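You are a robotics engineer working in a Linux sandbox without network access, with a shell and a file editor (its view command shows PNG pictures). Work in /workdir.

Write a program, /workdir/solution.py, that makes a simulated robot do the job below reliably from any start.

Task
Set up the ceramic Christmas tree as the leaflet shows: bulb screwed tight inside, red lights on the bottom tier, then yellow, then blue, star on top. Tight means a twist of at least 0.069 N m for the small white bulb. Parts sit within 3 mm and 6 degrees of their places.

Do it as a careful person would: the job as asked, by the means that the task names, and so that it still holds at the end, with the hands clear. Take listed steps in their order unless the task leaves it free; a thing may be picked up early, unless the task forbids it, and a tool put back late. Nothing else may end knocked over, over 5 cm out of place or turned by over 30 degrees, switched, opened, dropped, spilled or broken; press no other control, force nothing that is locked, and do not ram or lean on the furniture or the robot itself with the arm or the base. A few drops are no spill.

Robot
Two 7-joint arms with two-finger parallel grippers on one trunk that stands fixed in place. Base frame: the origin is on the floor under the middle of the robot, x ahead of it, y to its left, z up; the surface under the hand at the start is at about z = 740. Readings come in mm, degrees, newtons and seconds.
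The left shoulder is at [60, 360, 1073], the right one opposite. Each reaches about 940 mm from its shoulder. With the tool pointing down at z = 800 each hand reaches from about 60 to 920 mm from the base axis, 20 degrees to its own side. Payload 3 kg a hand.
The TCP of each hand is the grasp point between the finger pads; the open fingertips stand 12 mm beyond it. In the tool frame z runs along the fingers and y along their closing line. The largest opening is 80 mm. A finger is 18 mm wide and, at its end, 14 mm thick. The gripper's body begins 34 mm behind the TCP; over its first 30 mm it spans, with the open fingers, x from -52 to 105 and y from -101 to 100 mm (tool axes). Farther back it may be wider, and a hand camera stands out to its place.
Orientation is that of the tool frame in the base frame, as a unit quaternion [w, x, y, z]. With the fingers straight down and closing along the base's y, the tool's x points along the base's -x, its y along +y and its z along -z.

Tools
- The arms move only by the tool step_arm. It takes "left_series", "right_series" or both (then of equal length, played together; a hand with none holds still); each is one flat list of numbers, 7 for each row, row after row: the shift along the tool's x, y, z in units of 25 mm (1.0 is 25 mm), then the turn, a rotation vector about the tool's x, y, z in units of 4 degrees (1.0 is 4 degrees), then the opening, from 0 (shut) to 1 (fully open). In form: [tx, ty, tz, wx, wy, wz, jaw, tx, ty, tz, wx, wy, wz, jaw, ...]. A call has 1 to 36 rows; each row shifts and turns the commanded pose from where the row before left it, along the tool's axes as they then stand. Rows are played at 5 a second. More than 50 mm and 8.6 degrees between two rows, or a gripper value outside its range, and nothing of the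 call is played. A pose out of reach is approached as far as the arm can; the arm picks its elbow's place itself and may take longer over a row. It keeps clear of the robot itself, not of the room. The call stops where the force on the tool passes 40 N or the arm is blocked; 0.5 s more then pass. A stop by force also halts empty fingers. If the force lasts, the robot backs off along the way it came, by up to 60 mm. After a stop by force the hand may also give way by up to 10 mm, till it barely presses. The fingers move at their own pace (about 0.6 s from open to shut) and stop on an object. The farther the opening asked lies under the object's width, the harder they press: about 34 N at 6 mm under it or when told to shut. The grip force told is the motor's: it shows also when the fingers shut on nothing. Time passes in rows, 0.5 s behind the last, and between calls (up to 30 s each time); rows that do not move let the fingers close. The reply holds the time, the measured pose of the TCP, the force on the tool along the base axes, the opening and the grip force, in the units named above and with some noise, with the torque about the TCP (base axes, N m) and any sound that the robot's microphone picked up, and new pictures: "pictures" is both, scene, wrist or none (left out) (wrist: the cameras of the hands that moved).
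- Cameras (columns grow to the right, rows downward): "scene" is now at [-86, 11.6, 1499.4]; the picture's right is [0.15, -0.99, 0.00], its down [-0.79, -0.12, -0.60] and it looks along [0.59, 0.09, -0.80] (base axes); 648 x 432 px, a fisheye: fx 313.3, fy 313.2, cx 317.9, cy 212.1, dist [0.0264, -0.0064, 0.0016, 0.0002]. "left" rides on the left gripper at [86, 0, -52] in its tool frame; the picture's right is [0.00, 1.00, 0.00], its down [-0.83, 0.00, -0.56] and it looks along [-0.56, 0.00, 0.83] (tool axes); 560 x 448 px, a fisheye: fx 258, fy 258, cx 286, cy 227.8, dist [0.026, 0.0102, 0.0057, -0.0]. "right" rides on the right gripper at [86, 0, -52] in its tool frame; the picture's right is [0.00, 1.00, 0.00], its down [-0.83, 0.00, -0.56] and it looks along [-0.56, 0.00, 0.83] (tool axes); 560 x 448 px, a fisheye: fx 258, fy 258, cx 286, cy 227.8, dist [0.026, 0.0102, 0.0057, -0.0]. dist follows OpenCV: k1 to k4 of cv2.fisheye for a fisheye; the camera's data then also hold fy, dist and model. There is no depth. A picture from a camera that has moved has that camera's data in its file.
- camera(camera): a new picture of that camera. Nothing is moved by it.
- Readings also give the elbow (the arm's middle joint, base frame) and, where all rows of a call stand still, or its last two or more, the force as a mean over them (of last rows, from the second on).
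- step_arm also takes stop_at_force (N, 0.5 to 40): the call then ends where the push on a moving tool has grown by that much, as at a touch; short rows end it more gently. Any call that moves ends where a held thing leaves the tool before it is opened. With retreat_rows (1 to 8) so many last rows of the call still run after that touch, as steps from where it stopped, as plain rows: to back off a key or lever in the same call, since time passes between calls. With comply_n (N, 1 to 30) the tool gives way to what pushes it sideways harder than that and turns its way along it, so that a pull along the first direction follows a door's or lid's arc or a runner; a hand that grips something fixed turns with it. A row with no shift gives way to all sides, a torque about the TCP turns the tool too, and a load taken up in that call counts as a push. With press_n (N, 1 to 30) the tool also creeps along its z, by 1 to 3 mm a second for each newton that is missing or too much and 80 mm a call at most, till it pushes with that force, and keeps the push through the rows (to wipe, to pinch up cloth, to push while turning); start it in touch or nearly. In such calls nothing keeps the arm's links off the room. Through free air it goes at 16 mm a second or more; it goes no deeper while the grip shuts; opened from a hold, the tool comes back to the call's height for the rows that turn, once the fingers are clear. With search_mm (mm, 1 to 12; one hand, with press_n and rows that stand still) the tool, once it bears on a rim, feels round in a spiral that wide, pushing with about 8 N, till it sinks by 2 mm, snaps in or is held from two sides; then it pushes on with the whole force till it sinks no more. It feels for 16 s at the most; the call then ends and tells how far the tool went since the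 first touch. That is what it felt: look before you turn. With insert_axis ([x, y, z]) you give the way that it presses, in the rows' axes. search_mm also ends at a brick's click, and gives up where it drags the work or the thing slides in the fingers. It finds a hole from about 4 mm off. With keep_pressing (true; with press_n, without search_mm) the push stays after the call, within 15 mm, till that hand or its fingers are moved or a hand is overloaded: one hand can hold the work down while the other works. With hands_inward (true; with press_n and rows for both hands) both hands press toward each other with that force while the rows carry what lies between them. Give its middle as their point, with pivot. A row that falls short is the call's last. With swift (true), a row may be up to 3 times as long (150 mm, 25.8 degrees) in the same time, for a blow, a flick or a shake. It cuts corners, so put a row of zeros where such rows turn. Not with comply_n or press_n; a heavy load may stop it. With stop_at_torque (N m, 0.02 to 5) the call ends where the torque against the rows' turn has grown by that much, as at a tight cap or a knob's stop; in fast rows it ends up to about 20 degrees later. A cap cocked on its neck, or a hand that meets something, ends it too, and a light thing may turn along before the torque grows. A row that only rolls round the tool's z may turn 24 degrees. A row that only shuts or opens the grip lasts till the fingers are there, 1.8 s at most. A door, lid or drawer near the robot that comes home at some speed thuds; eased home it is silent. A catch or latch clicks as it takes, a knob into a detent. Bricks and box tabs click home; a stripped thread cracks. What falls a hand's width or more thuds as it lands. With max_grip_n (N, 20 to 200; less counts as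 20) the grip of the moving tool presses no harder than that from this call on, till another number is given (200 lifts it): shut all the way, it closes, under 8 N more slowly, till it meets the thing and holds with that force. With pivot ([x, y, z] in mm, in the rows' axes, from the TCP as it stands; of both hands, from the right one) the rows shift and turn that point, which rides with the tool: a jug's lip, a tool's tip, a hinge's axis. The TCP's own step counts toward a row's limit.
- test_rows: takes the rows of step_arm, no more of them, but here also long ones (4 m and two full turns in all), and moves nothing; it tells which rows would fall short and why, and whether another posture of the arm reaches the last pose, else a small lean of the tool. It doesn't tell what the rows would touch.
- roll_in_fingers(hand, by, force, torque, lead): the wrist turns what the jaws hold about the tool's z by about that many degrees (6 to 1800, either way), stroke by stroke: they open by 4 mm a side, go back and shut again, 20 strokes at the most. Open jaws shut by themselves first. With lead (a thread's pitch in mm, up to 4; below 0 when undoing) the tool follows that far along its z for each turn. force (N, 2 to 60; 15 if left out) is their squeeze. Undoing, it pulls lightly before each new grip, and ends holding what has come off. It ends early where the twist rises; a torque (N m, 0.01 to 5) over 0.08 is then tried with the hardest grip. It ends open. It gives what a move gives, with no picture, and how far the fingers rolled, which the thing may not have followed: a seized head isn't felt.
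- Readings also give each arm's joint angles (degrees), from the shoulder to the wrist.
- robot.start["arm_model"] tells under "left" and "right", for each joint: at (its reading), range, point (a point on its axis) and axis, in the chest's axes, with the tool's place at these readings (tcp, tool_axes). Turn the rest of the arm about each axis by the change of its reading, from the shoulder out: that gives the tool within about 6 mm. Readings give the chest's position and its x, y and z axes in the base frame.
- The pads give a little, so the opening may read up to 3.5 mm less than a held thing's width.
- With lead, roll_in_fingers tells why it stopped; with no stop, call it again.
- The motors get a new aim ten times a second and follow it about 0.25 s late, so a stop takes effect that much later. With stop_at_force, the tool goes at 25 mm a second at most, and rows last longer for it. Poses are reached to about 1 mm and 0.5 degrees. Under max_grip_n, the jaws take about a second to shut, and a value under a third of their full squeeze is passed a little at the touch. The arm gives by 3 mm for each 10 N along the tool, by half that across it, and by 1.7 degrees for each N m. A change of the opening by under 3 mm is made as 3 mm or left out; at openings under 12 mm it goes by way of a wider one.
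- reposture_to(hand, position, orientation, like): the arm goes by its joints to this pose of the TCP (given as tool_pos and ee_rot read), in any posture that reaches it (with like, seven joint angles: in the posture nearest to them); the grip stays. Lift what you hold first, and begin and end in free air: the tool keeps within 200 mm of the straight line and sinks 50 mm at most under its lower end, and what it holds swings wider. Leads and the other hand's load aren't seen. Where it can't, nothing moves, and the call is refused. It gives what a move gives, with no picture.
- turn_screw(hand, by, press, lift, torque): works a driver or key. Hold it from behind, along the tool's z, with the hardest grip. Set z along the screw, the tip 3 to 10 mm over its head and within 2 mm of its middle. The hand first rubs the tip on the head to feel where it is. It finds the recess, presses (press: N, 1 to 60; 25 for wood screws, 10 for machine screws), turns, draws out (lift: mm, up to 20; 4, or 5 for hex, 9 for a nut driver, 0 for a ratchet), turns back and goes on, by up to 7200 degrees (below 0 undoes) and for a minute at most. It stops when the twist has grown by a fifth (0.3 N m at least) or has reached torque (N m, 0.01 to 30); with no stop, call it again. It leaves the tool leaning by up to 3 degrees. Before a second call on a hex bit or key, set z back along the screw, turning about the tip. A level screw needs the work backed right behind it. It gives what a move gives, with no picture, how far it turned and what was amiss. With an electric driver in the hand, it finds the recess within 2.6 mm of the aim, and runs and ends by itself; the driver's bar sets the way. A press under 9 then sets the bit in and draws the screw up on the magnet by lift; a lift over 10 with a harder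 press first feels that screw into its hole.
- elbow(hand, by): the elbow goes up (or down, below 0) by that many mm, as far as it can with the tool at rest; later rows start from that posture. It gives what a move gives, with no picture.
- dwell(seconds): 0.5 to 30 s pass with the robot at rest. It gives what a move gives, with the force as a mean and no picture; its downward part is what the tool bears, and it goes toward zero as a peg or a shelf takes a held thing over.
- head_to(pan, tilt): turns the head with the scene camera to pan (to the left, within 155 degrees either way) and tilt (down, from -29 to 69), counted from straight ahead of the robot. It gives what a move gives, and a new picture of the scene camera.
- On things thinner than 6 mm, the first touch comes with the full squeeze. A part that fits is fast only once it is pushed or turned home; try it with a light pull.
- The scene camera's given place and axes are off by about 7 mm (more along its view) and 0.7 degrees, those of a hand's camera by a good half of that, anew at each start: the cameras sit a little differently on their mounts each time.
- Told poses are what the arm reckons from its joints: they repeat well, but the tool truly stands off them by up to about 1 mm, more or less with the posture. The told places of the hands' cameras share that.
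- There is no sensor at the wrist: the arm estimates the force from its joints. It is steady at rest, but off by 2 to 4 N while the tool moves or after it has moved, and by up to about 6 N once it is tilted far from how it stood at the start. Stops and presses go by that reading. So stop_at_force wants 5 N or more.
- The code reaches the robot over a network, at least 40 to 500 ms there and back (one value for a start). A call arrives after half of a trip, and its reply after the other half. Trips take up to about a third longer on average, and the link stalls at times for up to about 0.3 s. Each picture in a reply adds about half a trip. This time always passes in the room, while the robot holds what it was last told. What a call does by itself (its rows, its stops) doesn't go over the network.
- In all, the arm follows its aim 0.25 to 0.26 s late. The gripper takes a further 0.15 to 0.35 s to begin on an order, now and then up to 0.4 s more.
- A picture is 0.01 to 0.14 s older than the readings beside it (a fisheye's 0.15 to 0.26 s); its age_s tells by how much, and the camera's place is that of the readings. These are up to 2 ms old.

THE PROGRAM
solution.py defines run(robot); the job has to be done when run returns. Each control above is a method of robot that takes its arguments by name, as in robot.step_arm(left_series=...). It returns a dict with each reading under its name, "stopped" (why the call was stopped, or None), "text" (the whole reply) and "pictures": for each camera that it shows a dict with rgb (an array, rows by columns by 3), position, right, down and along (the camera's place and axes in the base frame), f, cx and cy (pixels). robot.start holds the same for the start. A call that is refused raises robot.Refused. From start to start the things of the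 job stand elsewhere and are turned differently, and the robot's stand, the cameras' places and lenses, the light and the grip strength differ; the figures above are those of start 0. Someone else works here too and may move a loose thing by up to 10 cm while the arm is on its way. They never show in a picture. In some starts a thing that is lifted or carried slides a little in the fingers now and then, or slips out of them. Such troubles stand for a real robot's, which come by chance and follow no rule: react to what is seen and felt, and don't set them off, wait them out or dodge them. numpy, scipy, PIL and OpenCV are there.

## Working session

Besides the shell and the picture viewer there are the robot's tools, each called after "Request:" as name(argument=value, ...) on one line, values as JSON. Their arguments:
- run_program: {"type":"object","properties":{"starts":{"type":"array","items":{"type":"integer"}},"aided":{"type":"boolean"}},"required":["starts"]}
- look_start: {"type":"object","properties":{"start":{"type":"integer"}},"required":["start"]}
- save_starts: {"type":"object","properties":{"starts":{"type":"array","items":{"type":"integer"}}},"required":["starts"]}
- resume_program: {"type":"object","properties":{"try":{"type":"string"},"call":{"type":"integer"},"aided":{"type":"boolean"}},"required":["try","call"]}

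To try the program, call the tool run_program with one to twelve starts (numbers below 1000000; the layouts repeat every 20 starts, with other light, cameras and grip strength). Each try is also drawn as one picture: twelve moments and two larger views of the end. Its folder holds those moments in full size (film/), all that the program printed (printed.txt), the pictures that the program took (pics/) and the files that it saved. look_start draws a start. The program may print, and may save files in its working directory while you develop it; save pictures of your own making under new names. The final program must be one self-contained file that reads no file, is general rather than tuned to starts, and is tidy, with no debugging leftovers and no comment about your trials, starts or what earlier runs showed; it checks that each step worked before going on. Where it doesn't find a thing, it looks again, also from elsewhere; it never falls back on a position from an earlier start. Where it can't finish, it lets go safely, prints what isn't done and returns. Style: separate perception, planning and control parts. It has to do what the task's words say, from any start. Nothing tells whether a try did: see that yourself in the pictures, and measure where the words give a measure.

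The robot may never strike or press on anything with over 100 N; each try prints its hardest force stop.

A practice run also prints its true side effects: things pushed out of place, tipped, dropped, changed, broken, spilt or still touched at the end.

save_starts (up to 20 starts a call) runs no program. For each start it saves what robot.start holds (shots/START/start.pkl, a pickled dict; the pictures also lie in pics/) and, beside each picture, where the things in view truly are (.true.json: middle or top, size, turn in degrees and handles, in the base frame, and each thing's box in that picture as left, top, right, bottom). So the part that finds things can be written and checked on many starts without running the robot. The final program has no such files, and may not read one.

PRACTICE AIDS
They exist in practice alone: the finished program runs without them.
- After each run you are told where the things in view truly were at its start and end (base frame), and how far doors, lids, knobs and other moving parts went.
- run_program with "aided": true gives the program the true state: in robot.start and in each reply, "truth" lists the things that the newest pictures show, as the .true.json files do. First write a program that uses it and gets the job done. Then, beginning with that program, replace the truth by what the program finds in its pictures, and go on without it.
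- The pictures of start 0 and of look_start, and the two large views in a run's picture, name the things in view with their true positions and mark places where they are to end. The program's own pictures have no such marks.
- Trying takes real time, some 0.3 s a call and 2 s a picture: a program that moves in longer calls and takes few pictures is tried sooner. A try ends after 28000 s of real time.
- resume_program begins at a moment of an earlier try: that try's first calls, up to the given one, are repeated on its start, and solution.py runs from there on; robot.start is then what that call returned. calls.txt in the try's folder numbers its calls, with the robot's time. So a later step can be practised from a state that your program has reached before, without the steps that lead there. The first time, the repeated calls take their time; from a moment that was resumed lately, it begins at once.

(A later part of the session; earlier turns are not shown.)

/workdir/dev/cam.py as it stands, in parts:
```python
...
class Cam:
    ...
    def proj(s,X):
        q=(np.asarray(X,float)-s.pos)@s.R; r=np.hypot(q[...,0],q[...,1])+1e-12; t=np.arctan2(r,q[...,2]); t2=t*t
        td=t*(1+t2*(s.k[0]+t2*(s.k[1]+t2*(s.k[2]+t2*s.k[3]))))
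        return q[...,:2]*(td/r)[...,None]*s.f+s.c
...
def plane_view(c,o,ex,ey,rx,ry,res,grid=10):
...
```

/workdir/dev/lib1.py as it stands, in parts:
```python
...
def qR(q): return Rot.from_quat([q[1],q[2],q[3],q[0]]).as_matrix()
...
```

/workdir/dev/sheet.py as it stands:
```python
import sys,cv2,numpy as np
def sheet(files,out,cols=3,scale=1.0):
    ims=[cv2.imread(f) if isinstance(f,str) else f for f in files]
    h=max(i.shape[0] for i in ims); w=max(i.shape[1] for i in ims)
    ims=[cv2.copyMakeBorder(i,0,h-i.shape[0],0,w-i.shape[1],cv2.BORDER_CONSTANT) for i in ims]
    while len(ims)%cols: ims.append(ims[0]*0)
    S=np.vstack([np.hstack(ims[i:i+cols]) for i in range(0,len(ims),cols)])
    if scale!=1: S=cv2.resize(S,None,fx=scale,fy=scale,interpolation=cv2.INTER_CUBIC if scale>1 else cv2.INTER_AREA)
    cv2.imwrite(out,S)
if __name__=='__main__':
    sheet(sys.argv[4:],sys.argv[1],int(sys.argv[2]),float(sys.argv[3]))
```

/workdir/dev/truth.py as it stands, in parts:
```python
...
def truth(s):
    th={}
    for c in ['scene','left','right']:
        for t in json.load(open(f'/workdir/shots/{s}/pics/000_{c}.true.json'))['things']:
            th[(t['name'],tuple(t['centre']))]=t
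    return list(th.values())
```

View /workdir/dev/a.png

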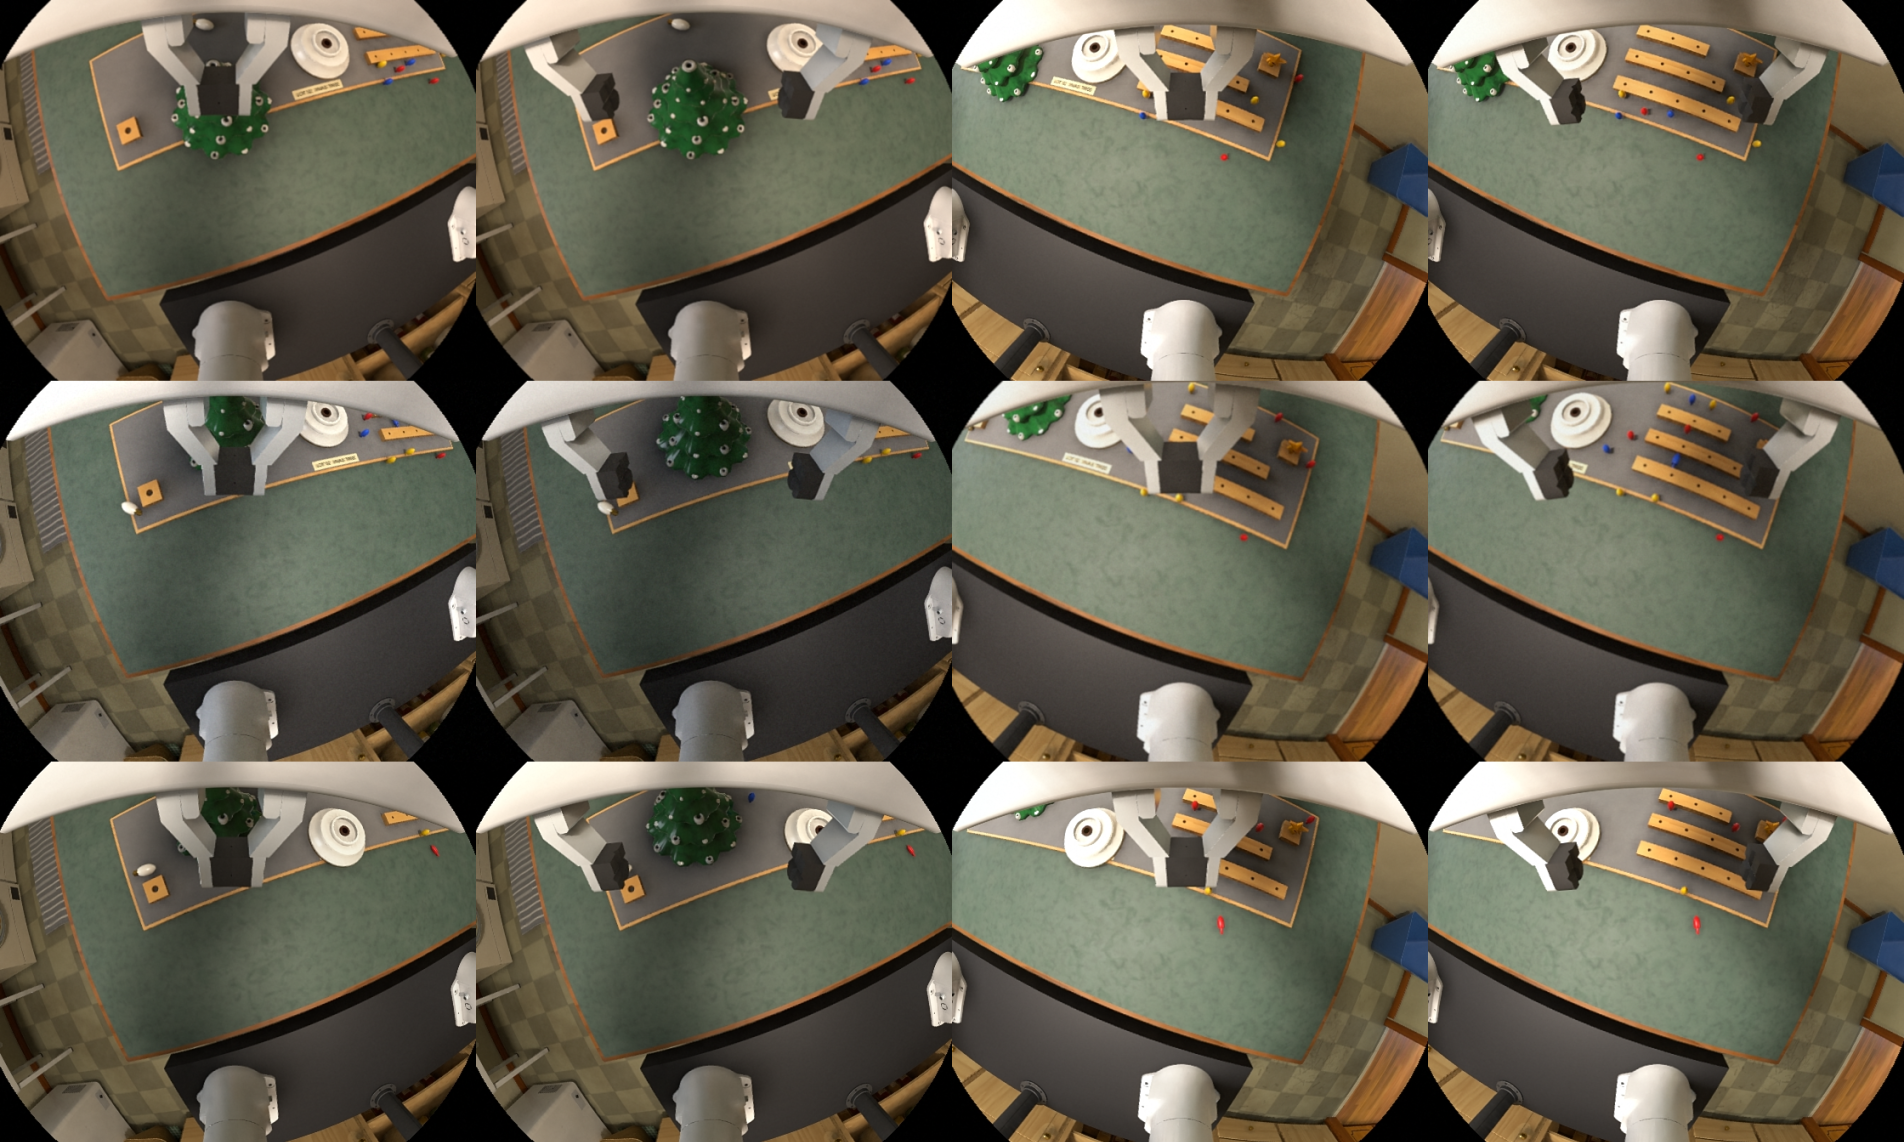

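View /workdir/dev/b.png

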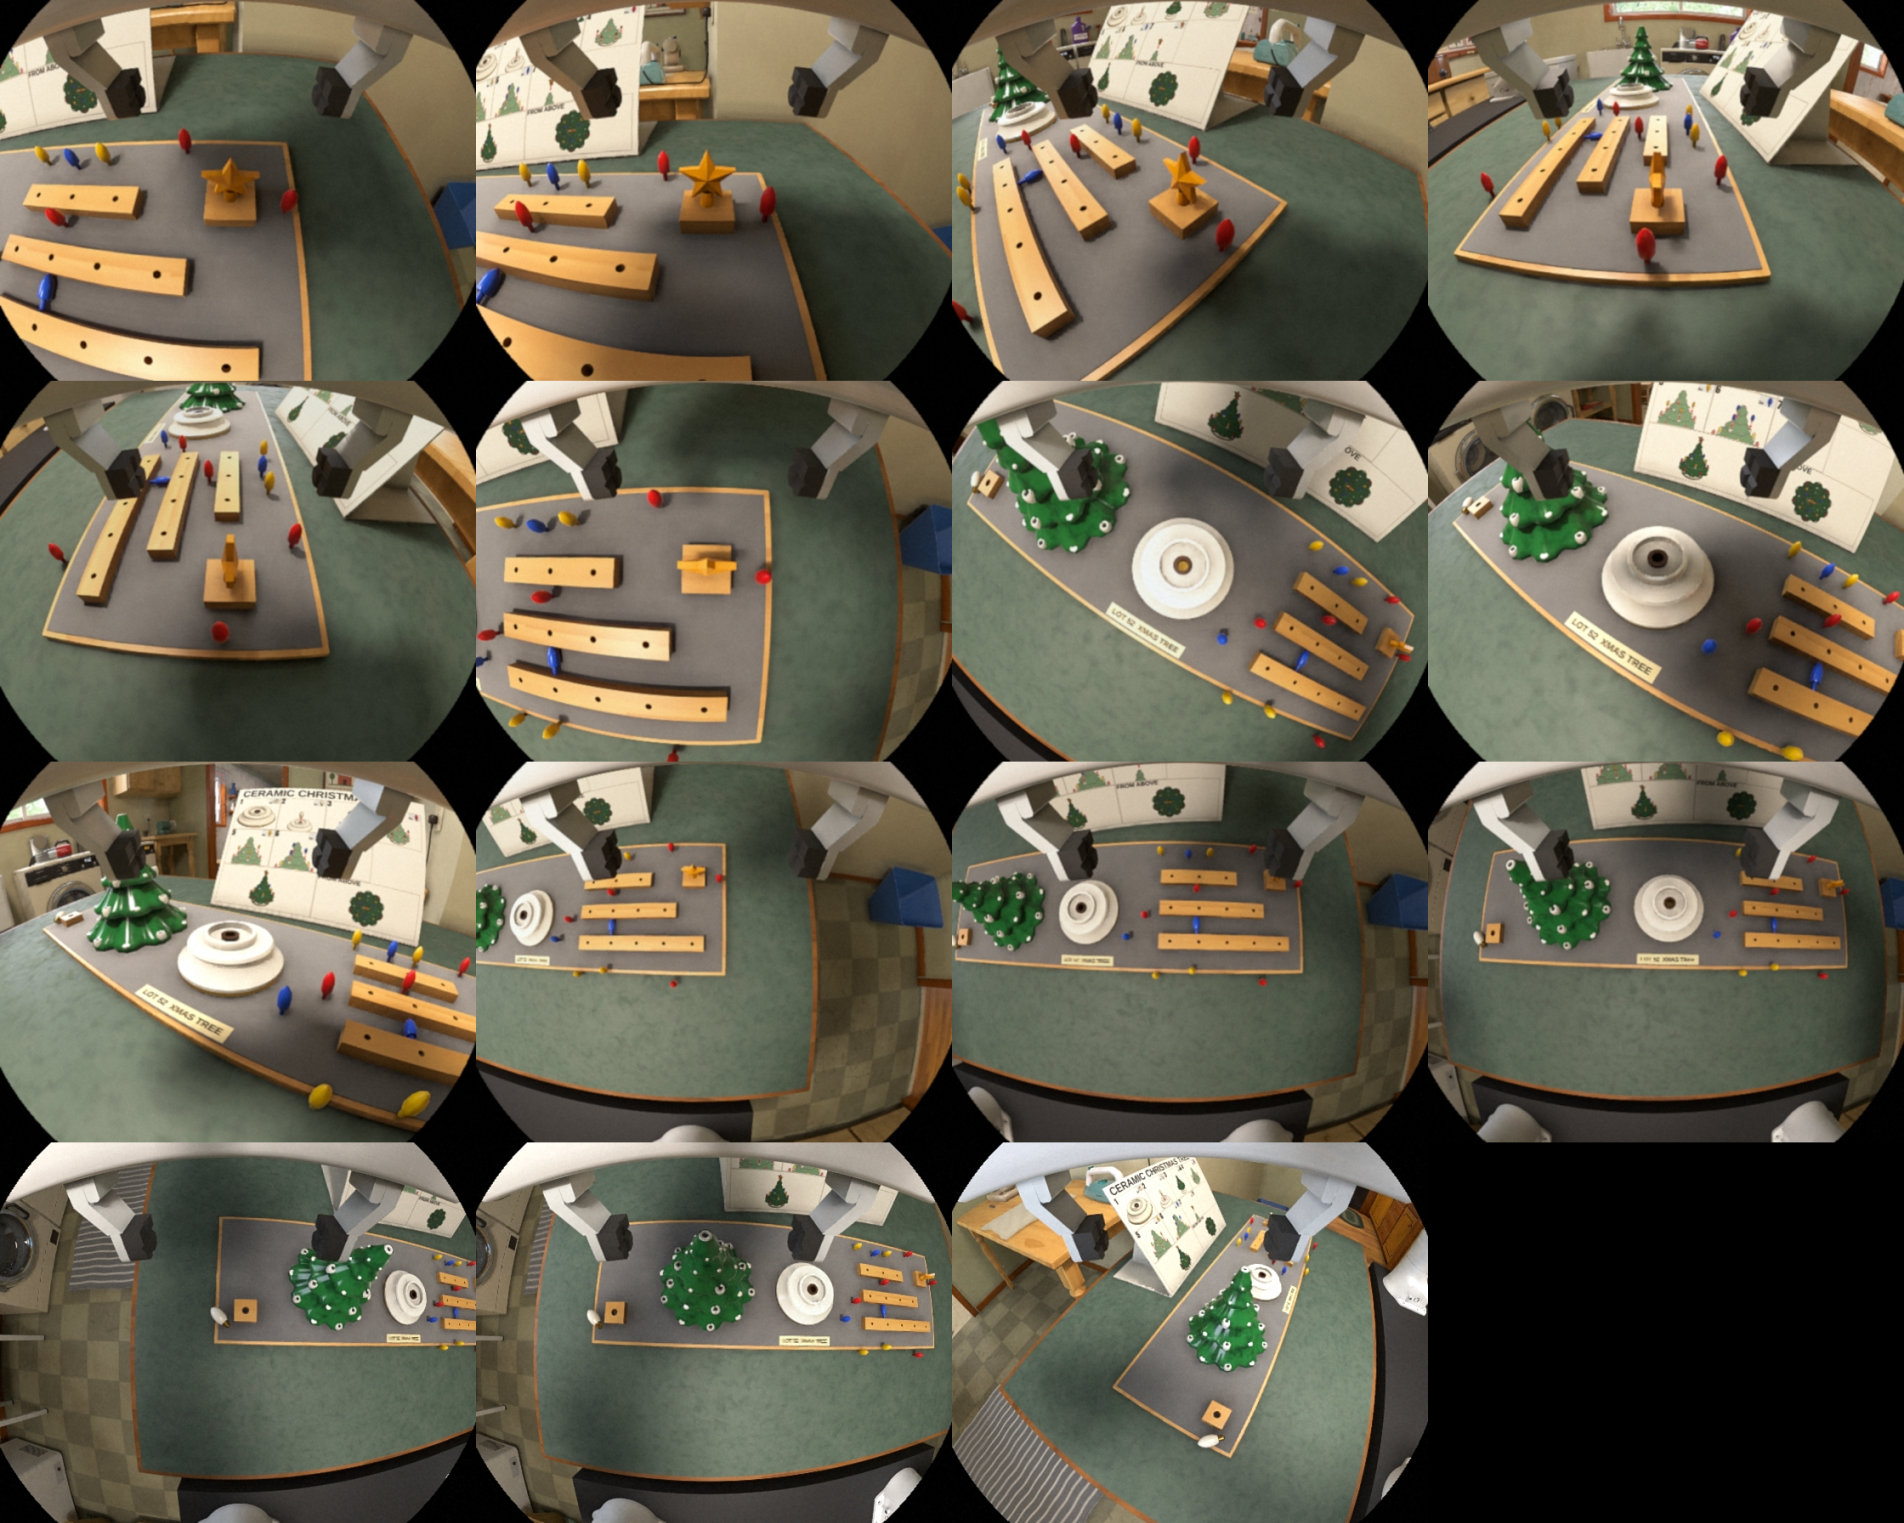

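```bash
cd /workdir; cat > dev/ba1.py <<'E'
import sys; sys.path.insert(0,'/workdir/dev')
from sheet import *; from cam import *; from truth import truth
from scipy.optimize import least_squares
from scipy import ndimage as ni
def blobs(s):
    w=s['rgb'].astype(np.float32); w=np.minimum(w[...,0],w[...,1])*0.5+w[...,1]*0.5
    out=[]
    for sg in (1.0,1.5,2.2,3.2):
        g=cv2.GaussianBlur(w,(0,0),sg)
        xx=cv2.Sobel(g,-1,2,0,ksize=3)/4; yy=cv2.Sobel(g,-1,0,2,ksize=3)/4; xy=cv2.Sobel(g,-1,1,1,ksize=3)/4
        lam=((xx+yy)/2-np.sqrt(((xx-yy)/2)**2+xy**2))*sg*sg
        out.append(lam)
    L=np.max(out,0); A=np.argmax(out,0)
    m=(L==ni.maximum_filter(L,7))&(L>6)
    r=[]
    for y,x in zip(*np.nonzero(m)):
        if 3<y<444 and 3<x<556:
            l=out[A[y,x]]
            dx=0.5*(l[y,x-1]-l[y,x+1])/(l[y,x-1]-2*l[y,x]+l[y,x+1]); dy=0.5*(l[y-1,x]-l[y+1,x])/(l[y-1,x]-2*l[y,x]+l[y+1,x])
            r.append((x+dx,y+dy,L[y,x]))
    return np.array(r)
def templ():
    H=[(0,0,184.6)]
    for r,z,a0,n in((81.5,16.5,-90,5),(59.3,57.7,45,4),(39.7,97.4,-90,3)):
        for k in range(n):
            a=np.radians(a0+360/n*k); H.append((r*np.cos(a),r*np.sin(a),z))
    return np.array(H)
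OUT={}
for st in (0,6,11,14,17):
  A=pickle.load(open(f'runs/013_start{st}/shots.pkl','rb'))
  t=[t for t in truth(st) if t['name']=='ceramic tree'][0]
  for h in('left','right'):
    S=[s for s in A if s['cam']==h and s['tag']=='tree']
    Bs=[blobs(s) for s in S]
    Rt=Rot.from_euler('z',t['yaw'],degrees=True).as_matrix()
    X0=templ()@Rt.T+[t['centre'][0],t['centre'][1],t['foot_top_z'][0]]
    # coarse search of mount shift
    best=None
    def score(d,sg):
        sc=0
        for s,b in zip(S,Bs):
            uv=Cam(s,d).proj(X0); e=np.linalg.norm(uv[:,None]-b[None,:,:2],axis=2).min(1); sc+=np.exp(-e*e/2/sg**2).sum()
        return sc
    rng=np.random.default_rng(0); d=np.zeros(6); b0=0
    for sg,amp in((5,5),(3,2),(2,1)):
        b0=score(d,sg)
        for _ in range(150):
            e=d+rng.normal(size=6)*np.array([1,1,1,.1,.1,.1])*amp; s_=score(e,sg)
            if s_>b0: b0,d=s_,e
    X=X0.copy()
    for gate in (5,3,2,1.5):
        obs=[]
        for i,(s,b) in enumerate(zip(S,Bs)):
            c=Cam(s,d)
            for j,P in enumerate(X):
                v=c.pos-P
                if v[2]/np.linalg.norm(v)<0.6: continue
                e=np.linalg.norm(b[:,:2]-c.proj(P),axis=1)
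                if e.min()<gate: obs.append((i,j,b[e.argmin(),:2]))
        def res(p):
            C=[Cam(s,p[:6]) for s in S]; X=p[6:].reshape(-1,3)
            return np.concatenate([C[i].proj(X[j])-u for i,j,u in obs]+[(X-X0).ravel()*0.02])
        r=least_squares(res,np.r_[d,X.ravel()],loss='soft_l1',f_scale=0.5); d=r.x[:6]; X=r.x[6:].reshape(-1,3)
    cov=np.linalg.inv(r.jac.T@r.jac)*np.mean(r.fun**2)
    print(st,h,len(obs),'rms %.2f'%np.sqrt(np.mean(r.fun**2)),d.round(2),'sd',np.sqrt(np.diag(cov))[:6].round(2),'shift',(X-X0).mean(0).round(2))
    OUT[st,h]=(d,X,t)
pickle.dump(OUT,open('dev/ba1.pkl','wb'))
E
time python3 dev/ba1.py
```

```text
0 left 199 rms 0.34 [-4.3  -2.15  2.67 -0.22 -0.06  0.43] sd [0.32 0.31 1.52 0.06 0.07 0.12] shift [ 0.45  2.08 -0.6 ]
0 right 163 rms 0.24 [-0.53  0.31 -0.27  0.11  0.47  0.31] sd [0.23 0.29 1.19 0.05 0.05 0.09] shift [-0.58  1.75 -0.15]
6 left 195 rms 0.28 [-5.67  2.09  2.83  0.35  0.21 -0.28] sd [0.23 0.25 1.28 0.05 0.05 0.09] shift [ 0.04  2.19 -0.45]
6 right 151 rms 0.27 [-1.06 -1.76  5.22 -0.65  0.31 -0.18] sd [0.29 0.44 1.36 0.07 0.06 0.11] shift [-0.26  2.33 -0.21]
11 left 202 rms 0.29 [ 1.42  1.07 -1.57 -0.33  0.02  0.31] sd [0.22 0.23 1.36 0.05 0.05 0.09] shift [-2.19  2.07 -0.62]
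11 right 110 rms 0.31 [ 3.07 -0.32 -9.2   0.57 -0.29 -0.23] sd [0.43 0.41 2.33 0.08 0.09 0.17] shift [-1.41  1.13 -0.98]
14 left 199 rms 0.28 [ 1.27 -2.32  0.45  0.01 -0.01  0.08] sd [0.22 0.23 1.29 0.05 0.05 0.08] shift [-1.67  1.61 -0.39]
14 right 149 rms 0.25 [-1.34  0.45  6.77  0.36 -0.37  0.56] sd [0.29 0.43 1.27 0.07 0.06 0.11] shift [-1.47  0.84 -0.41]
17 left 207 rms 0.28 [-0.77  3.53 -1.4   0.11  0.34 -0.07] sd [0.21 0.22 1.34 0.04 0.04 0.08] shift [-0.65  0.62 -1.96]
17 right 156 rms 0.26 [ 0.06  1.98  1.59 -0.21  0.12 -0.2 ] sd [0.3  0.45 1.39 0.07 0.06 0.11] shift [-0.11  0.54 -1.46]
real	0m36.149s
user	0m51.207s
sys	0m0.720s
```

```bash
cd /workdir; python3 -c "
import sys; sys.path.insert(0,'dev')
from sheet import *
import pickle
ims=[]
for s,idx in ((0,(0,3)),(17,(4,7)),(14,(4,7))):
    S=pickle.load(open(f'runs/013_start{s}/shots.pkl','rb'))
    J=[p for p in S if p['tag']=='jaw']
    for i in idx:
        im=J[i]['rgb'][::-1,::-1,::-1]
        im=(255*(im/255.)**0.6).astype(np.uint8)
        if i%4==0: ims.append(im[10:170,190:350])
        else: ims+= [im[10:170,50:210],im[10:170,340:500]]
        print(J[i]['state'][J[i]['cam']+'_grip_width'])
sheet(ims,'dev/a.png',3,3.6)
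"
```

```text
0.0
79.9
0.0
80.0
0.0
80.1
```

View /workdir/dev/a.png

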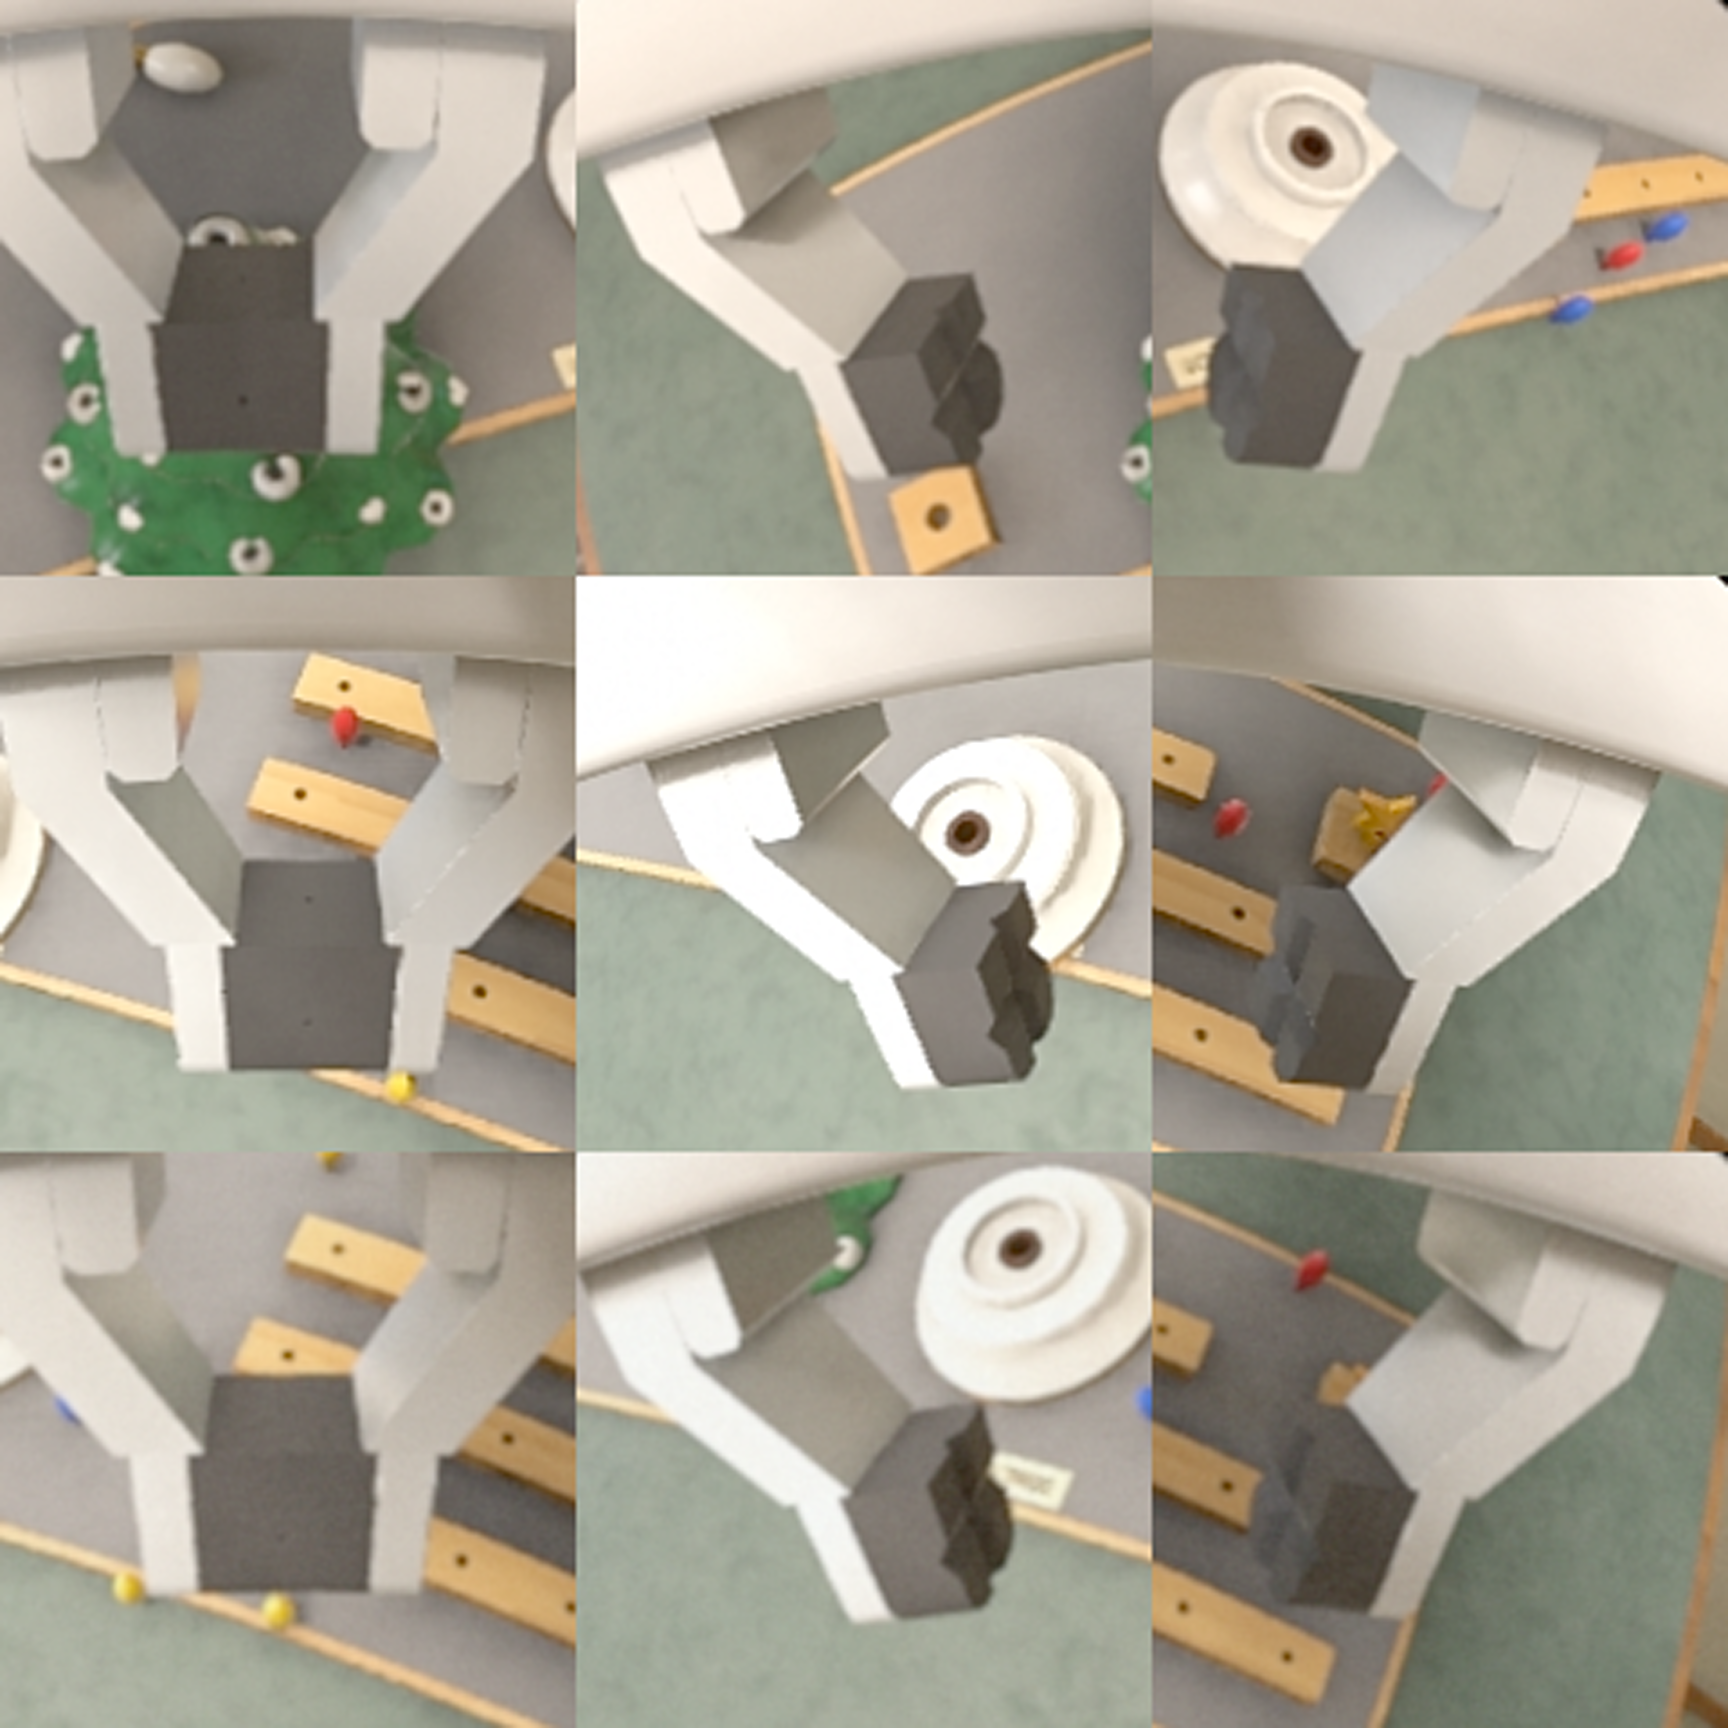

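```bash
cd /workdir; cat > dev/fing0.py <<'E'
import sys; sys.path.insert(0,'/workdir/dev')
from sheet import *; from cam import *
BA=pickle.load(open('dev/ba1.pkl','rb'))
ims=[]
for st,h in ((17,'right'),(0,'left')):
    A=[p for p in pickle.load(open(f'runs/013_start{st}/shots.pkl','rb')) if p['tag']=='jaw' and p['cam']==h]
    for p in (A[0],A[2]):
        c=Cam(p,BA[st,h][0]); R=qR(p['state'][h+'_ee_rot']); o=np.array(p['state'][h+'_tool_pos'])
        w=p['state'][h+'_grip_width']
        q=dict(p); q['rgb']=(255*(p['rgb']/255.)**0.6).astype(np.uint8); c.p=q
        ims.append(plane_view(c,o+R@[9,w/2,0],R[:,1],R[:,2],(-10,40),(-40,20),0.08,5))
        print(R.T@(np.array(p['position'])-o),(R.T@Cam(p).R).round(3).tolist(),p['f'],p['cx'],p['cy'])
sheet(ims,'dev/a.png',2)
E
python3 dev/fing0.py; python3 -c "
import pickle,numpy as np
s=pickle.load(open('/workdir/shots/0/start.pkl','rb'))
print(s.keys())
for h in('left','right'): print(s['arm_model'][h])
print({k:v for k,v in s['pictures']['left'].items() if k!='rgb'})
"
```

```text
[ 86.06107121   0.40129073 -51.56036257] [[0.0, -0.828, -0.56], [1.0, 0.0, 0.0], [-0.0, -0.56, 0.828]] 258.0 286.0 227.8
[ 86.06107121   0.40129073 -51.56036257] [[0.0, -0.828, -0.56], [1.0, 0.0, 0.0], [-0.0, -0.56, 0.828]] 258.0 286.0 227.8
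[ 86.10188176   0.16920962 -52.77165266] [[0.001, -0.825, -0.565], [1.0, 0.0, 0.001], [-0.0, -0.565, 0.825]] 258.0 286.0 227.8
[ 86.10188176   0.16920962 -52.77165266] [[0.001, -0.825, -0.565], [1.0, 0.0, 0.001], [-0.0, -0.565, 0.825]] 258.0 286.0 227.8
dict_keys(['stopped', 'text', 'time', 'left_tool_pos', 'left_ee_rot', 'left_contact_force', 'left_ft_torque', 'left_grip_width', 'left_finger_force', 'left_joint angles', 'left_elbow', 'right_tool_pos', 'right_ee_rot', 'right_contact_force', 'right_ft_torque', 'right_grip_width', 'right_finger_force', 'right_joint angles', 'right_elbow', 'chest position', 'chest axes', 'head pan, tilt', 'pictures', 'arm_model'])
{'at': [15.91, -5.97, 6.42, 129.37, 0.56, 56.6, 21.85], 'range': [[-164.0, 164.0], [-99.0, 99.0], [-164.0, 164.0], [6.0, 174.0], [-164.0, 164.0], [-33.0, 179.0], [-209.0, 119.0]], 'point': [[60.0, 360.0, 0.0], [60.0, 360.0, 0.0], [28.4, 369.0, 314.3], [104.3, 337.8, 322.8], [443.5, 200.5, 180.1], [443.5, 200.5, 180.1], [525.2, 167.9, 73.0]], 'axis': [[0.0, 0.0, -1.0], [0.2741, 0.9617, 0.0], [0.1, -0.0285, -0.9946], [0.3793, 0.9252, 0.0116], [-0.7745, 0.3106, 0.551], [0.3744, 0.9273, 0.0034], [-0.0007, -0.0034, 1.0]], 'slides': [False, False, False, False, False, False, False], 'tcp': [525.2, 168.3, -27.0], 'tool_axes': [[-1.0, 0.0024, -0.0007], [0.0024, 1.0, 0.0034], [0.0007, 0.0034, -1.0]]}
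{'at': [8.57, -17.65, 8.28, 132.72, 2.72, 64.78, 15.29], 'range': [[-164.0, 164.0], [-99.0, 99.0], [-164.0, 164.0], [6.0, 174.0], [-164.0, 164.0], [-33.0, 179.0], [-209.0, 119.0]], 'point': [[60.0, -360.0, 0.0], [60.0, -360.0, 0.0], [-34.7, -374.3, 301.1], [40.4, -350.9, 325.9], [408.4, -246.3, 236.8], [408.4, -246.3, 236.8], [493.3, -223.1, 129.8]], 'axis': [[0.0, 0.0, 1.0], [-0.1491, 0.9888, 0.0], [-0.2998, -0.0452, 0.9529], [-0.2832, 0.9581, -0.0436], [0.8727, 0.2385, -0.4261], [-0.264, 0.9645, -0.0007], [0.0001, -0.0007, -1.0]], 'slides': [False, False, False, False, False, False, False], 'tcp': [493.3, -223.2, 29.8], 'tool_axes': [[-1.0, -0.0003, -0.0001], [-0.0003, 1.0, -0.0007], [0.0001, -0.0007, -1.0]]}
{'position': array([ 439.8,  167.9, 1097.8]), 'right': array([0.0028, 1.    , 0.0031]), 'down': array([ 0.8256, -0.004 ,  0.5642]), 'along': array([ 0.5642,  0.001 , -0.8256]), 'f': 258.0, 'cx': 286.0, 'cy': 227.8, 'fy': 258.0, 'dist': array([ 0.026 ,  0.0102,  0.0057, -0.    ]), 'model': 'fisheye', 'age_s': 0.192}
```

View /workdir/dev/a.png

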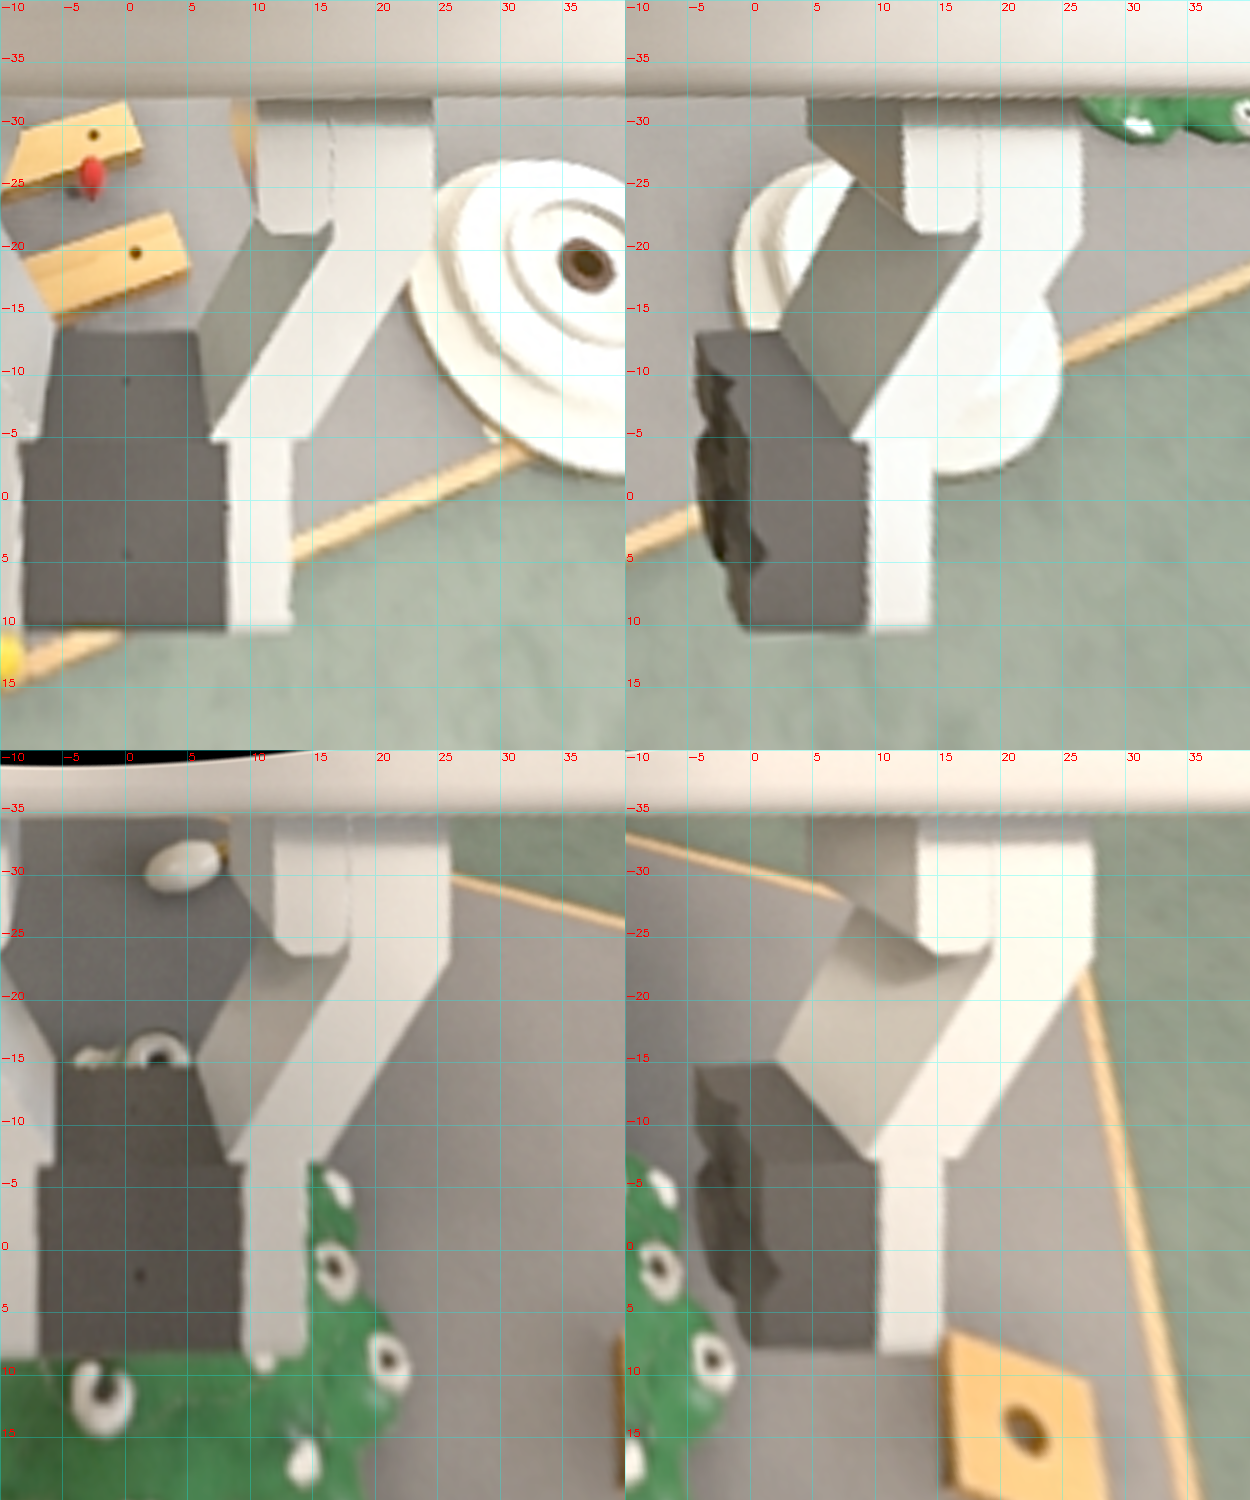

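```bash
cd /workdir; python3 -c "
import sys; sys.path.insert(0,'dev')
from cam import *
for st in (0,6,17):
  A=pickle.load(open(f'runs/013_start{st}/shots.pkl','rb'))
  for h in('left','right'):
    L=[];M=[]
    for p in A:
        if p['cam']!=h: continue
        R=qR(p['state'][h+'_ee_rot']); o=np.array(p['state'][h+'_tool_pos'])
        L.append(R.T@(p['position']-o)); M.append(R.T@Cam(p).R)
    L=np.array(L); m=Rot.from_matrix(M); mm=m.mean()
    print(st,h,L.mean(0).round(2),L.std(0).round(2),np.degrees((mm.inv()*m).as_rotvec()).std(0).round(3),mm.as_matrix().round(4)[:,2],p['f'],p['cx'],p['cy'],p['dist'])
"
```

```text
0 left [ 85.87   0.2  -52.22] [0.28 0.48 0.31] [0.055 0.062 0.044] [-5.633e-01  5.000e-04  8.263e-01] 258.0 286.0 227.8 [ 0.026   0.0102  0.0057 -0.    ]
0 right [ 86.16  -0.13 -51.78] [0.22 0.24 0.2 ] [0.06  0.049 0.031] [-5.629e-01 -6.000e-04  8.265e-01] 258.0 286.0 227.8 [ 0.026   0.0102  0.0057 -0.    ]
6 left [ 86.62   0.84 -52.13] [0.67 0.36 0.26] [0.043 0.051 0.053] [-5.627e-01 -7.000e-04  8.267e-01] 258.0 286.0 227.8 [ 0.026   0.0102  0.0057 -0.    ]
6 right [ 86.23   0.25 -51.62] [0.23 0.22 0.19] [0.048 0.034 0.05 ] [-0.5624 -0.0011  0.8269] 258.0 286.0 227.8 [ 0.026   0.0102  0.0057 -0.    ]
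17 left [ 87.01  -0.16 -51.96] [0.23 0.49 0.29] [0.085 0.079 0.071] [-0.5609 -0.0013  0.8279] 258.0 286.0 227.8 [ 0.026   0.0102  0.0057 -0.    ]
17 right [ 86.49   0.21 -51.67] [0.23 0.23 0.16] [0.071 0.061 0.079] [-5.606e-01  7.000e-04  8.281e-01] 258.0 286.0 227.8 [ 0.026   0.0102  0.0057 -0.    ]
```

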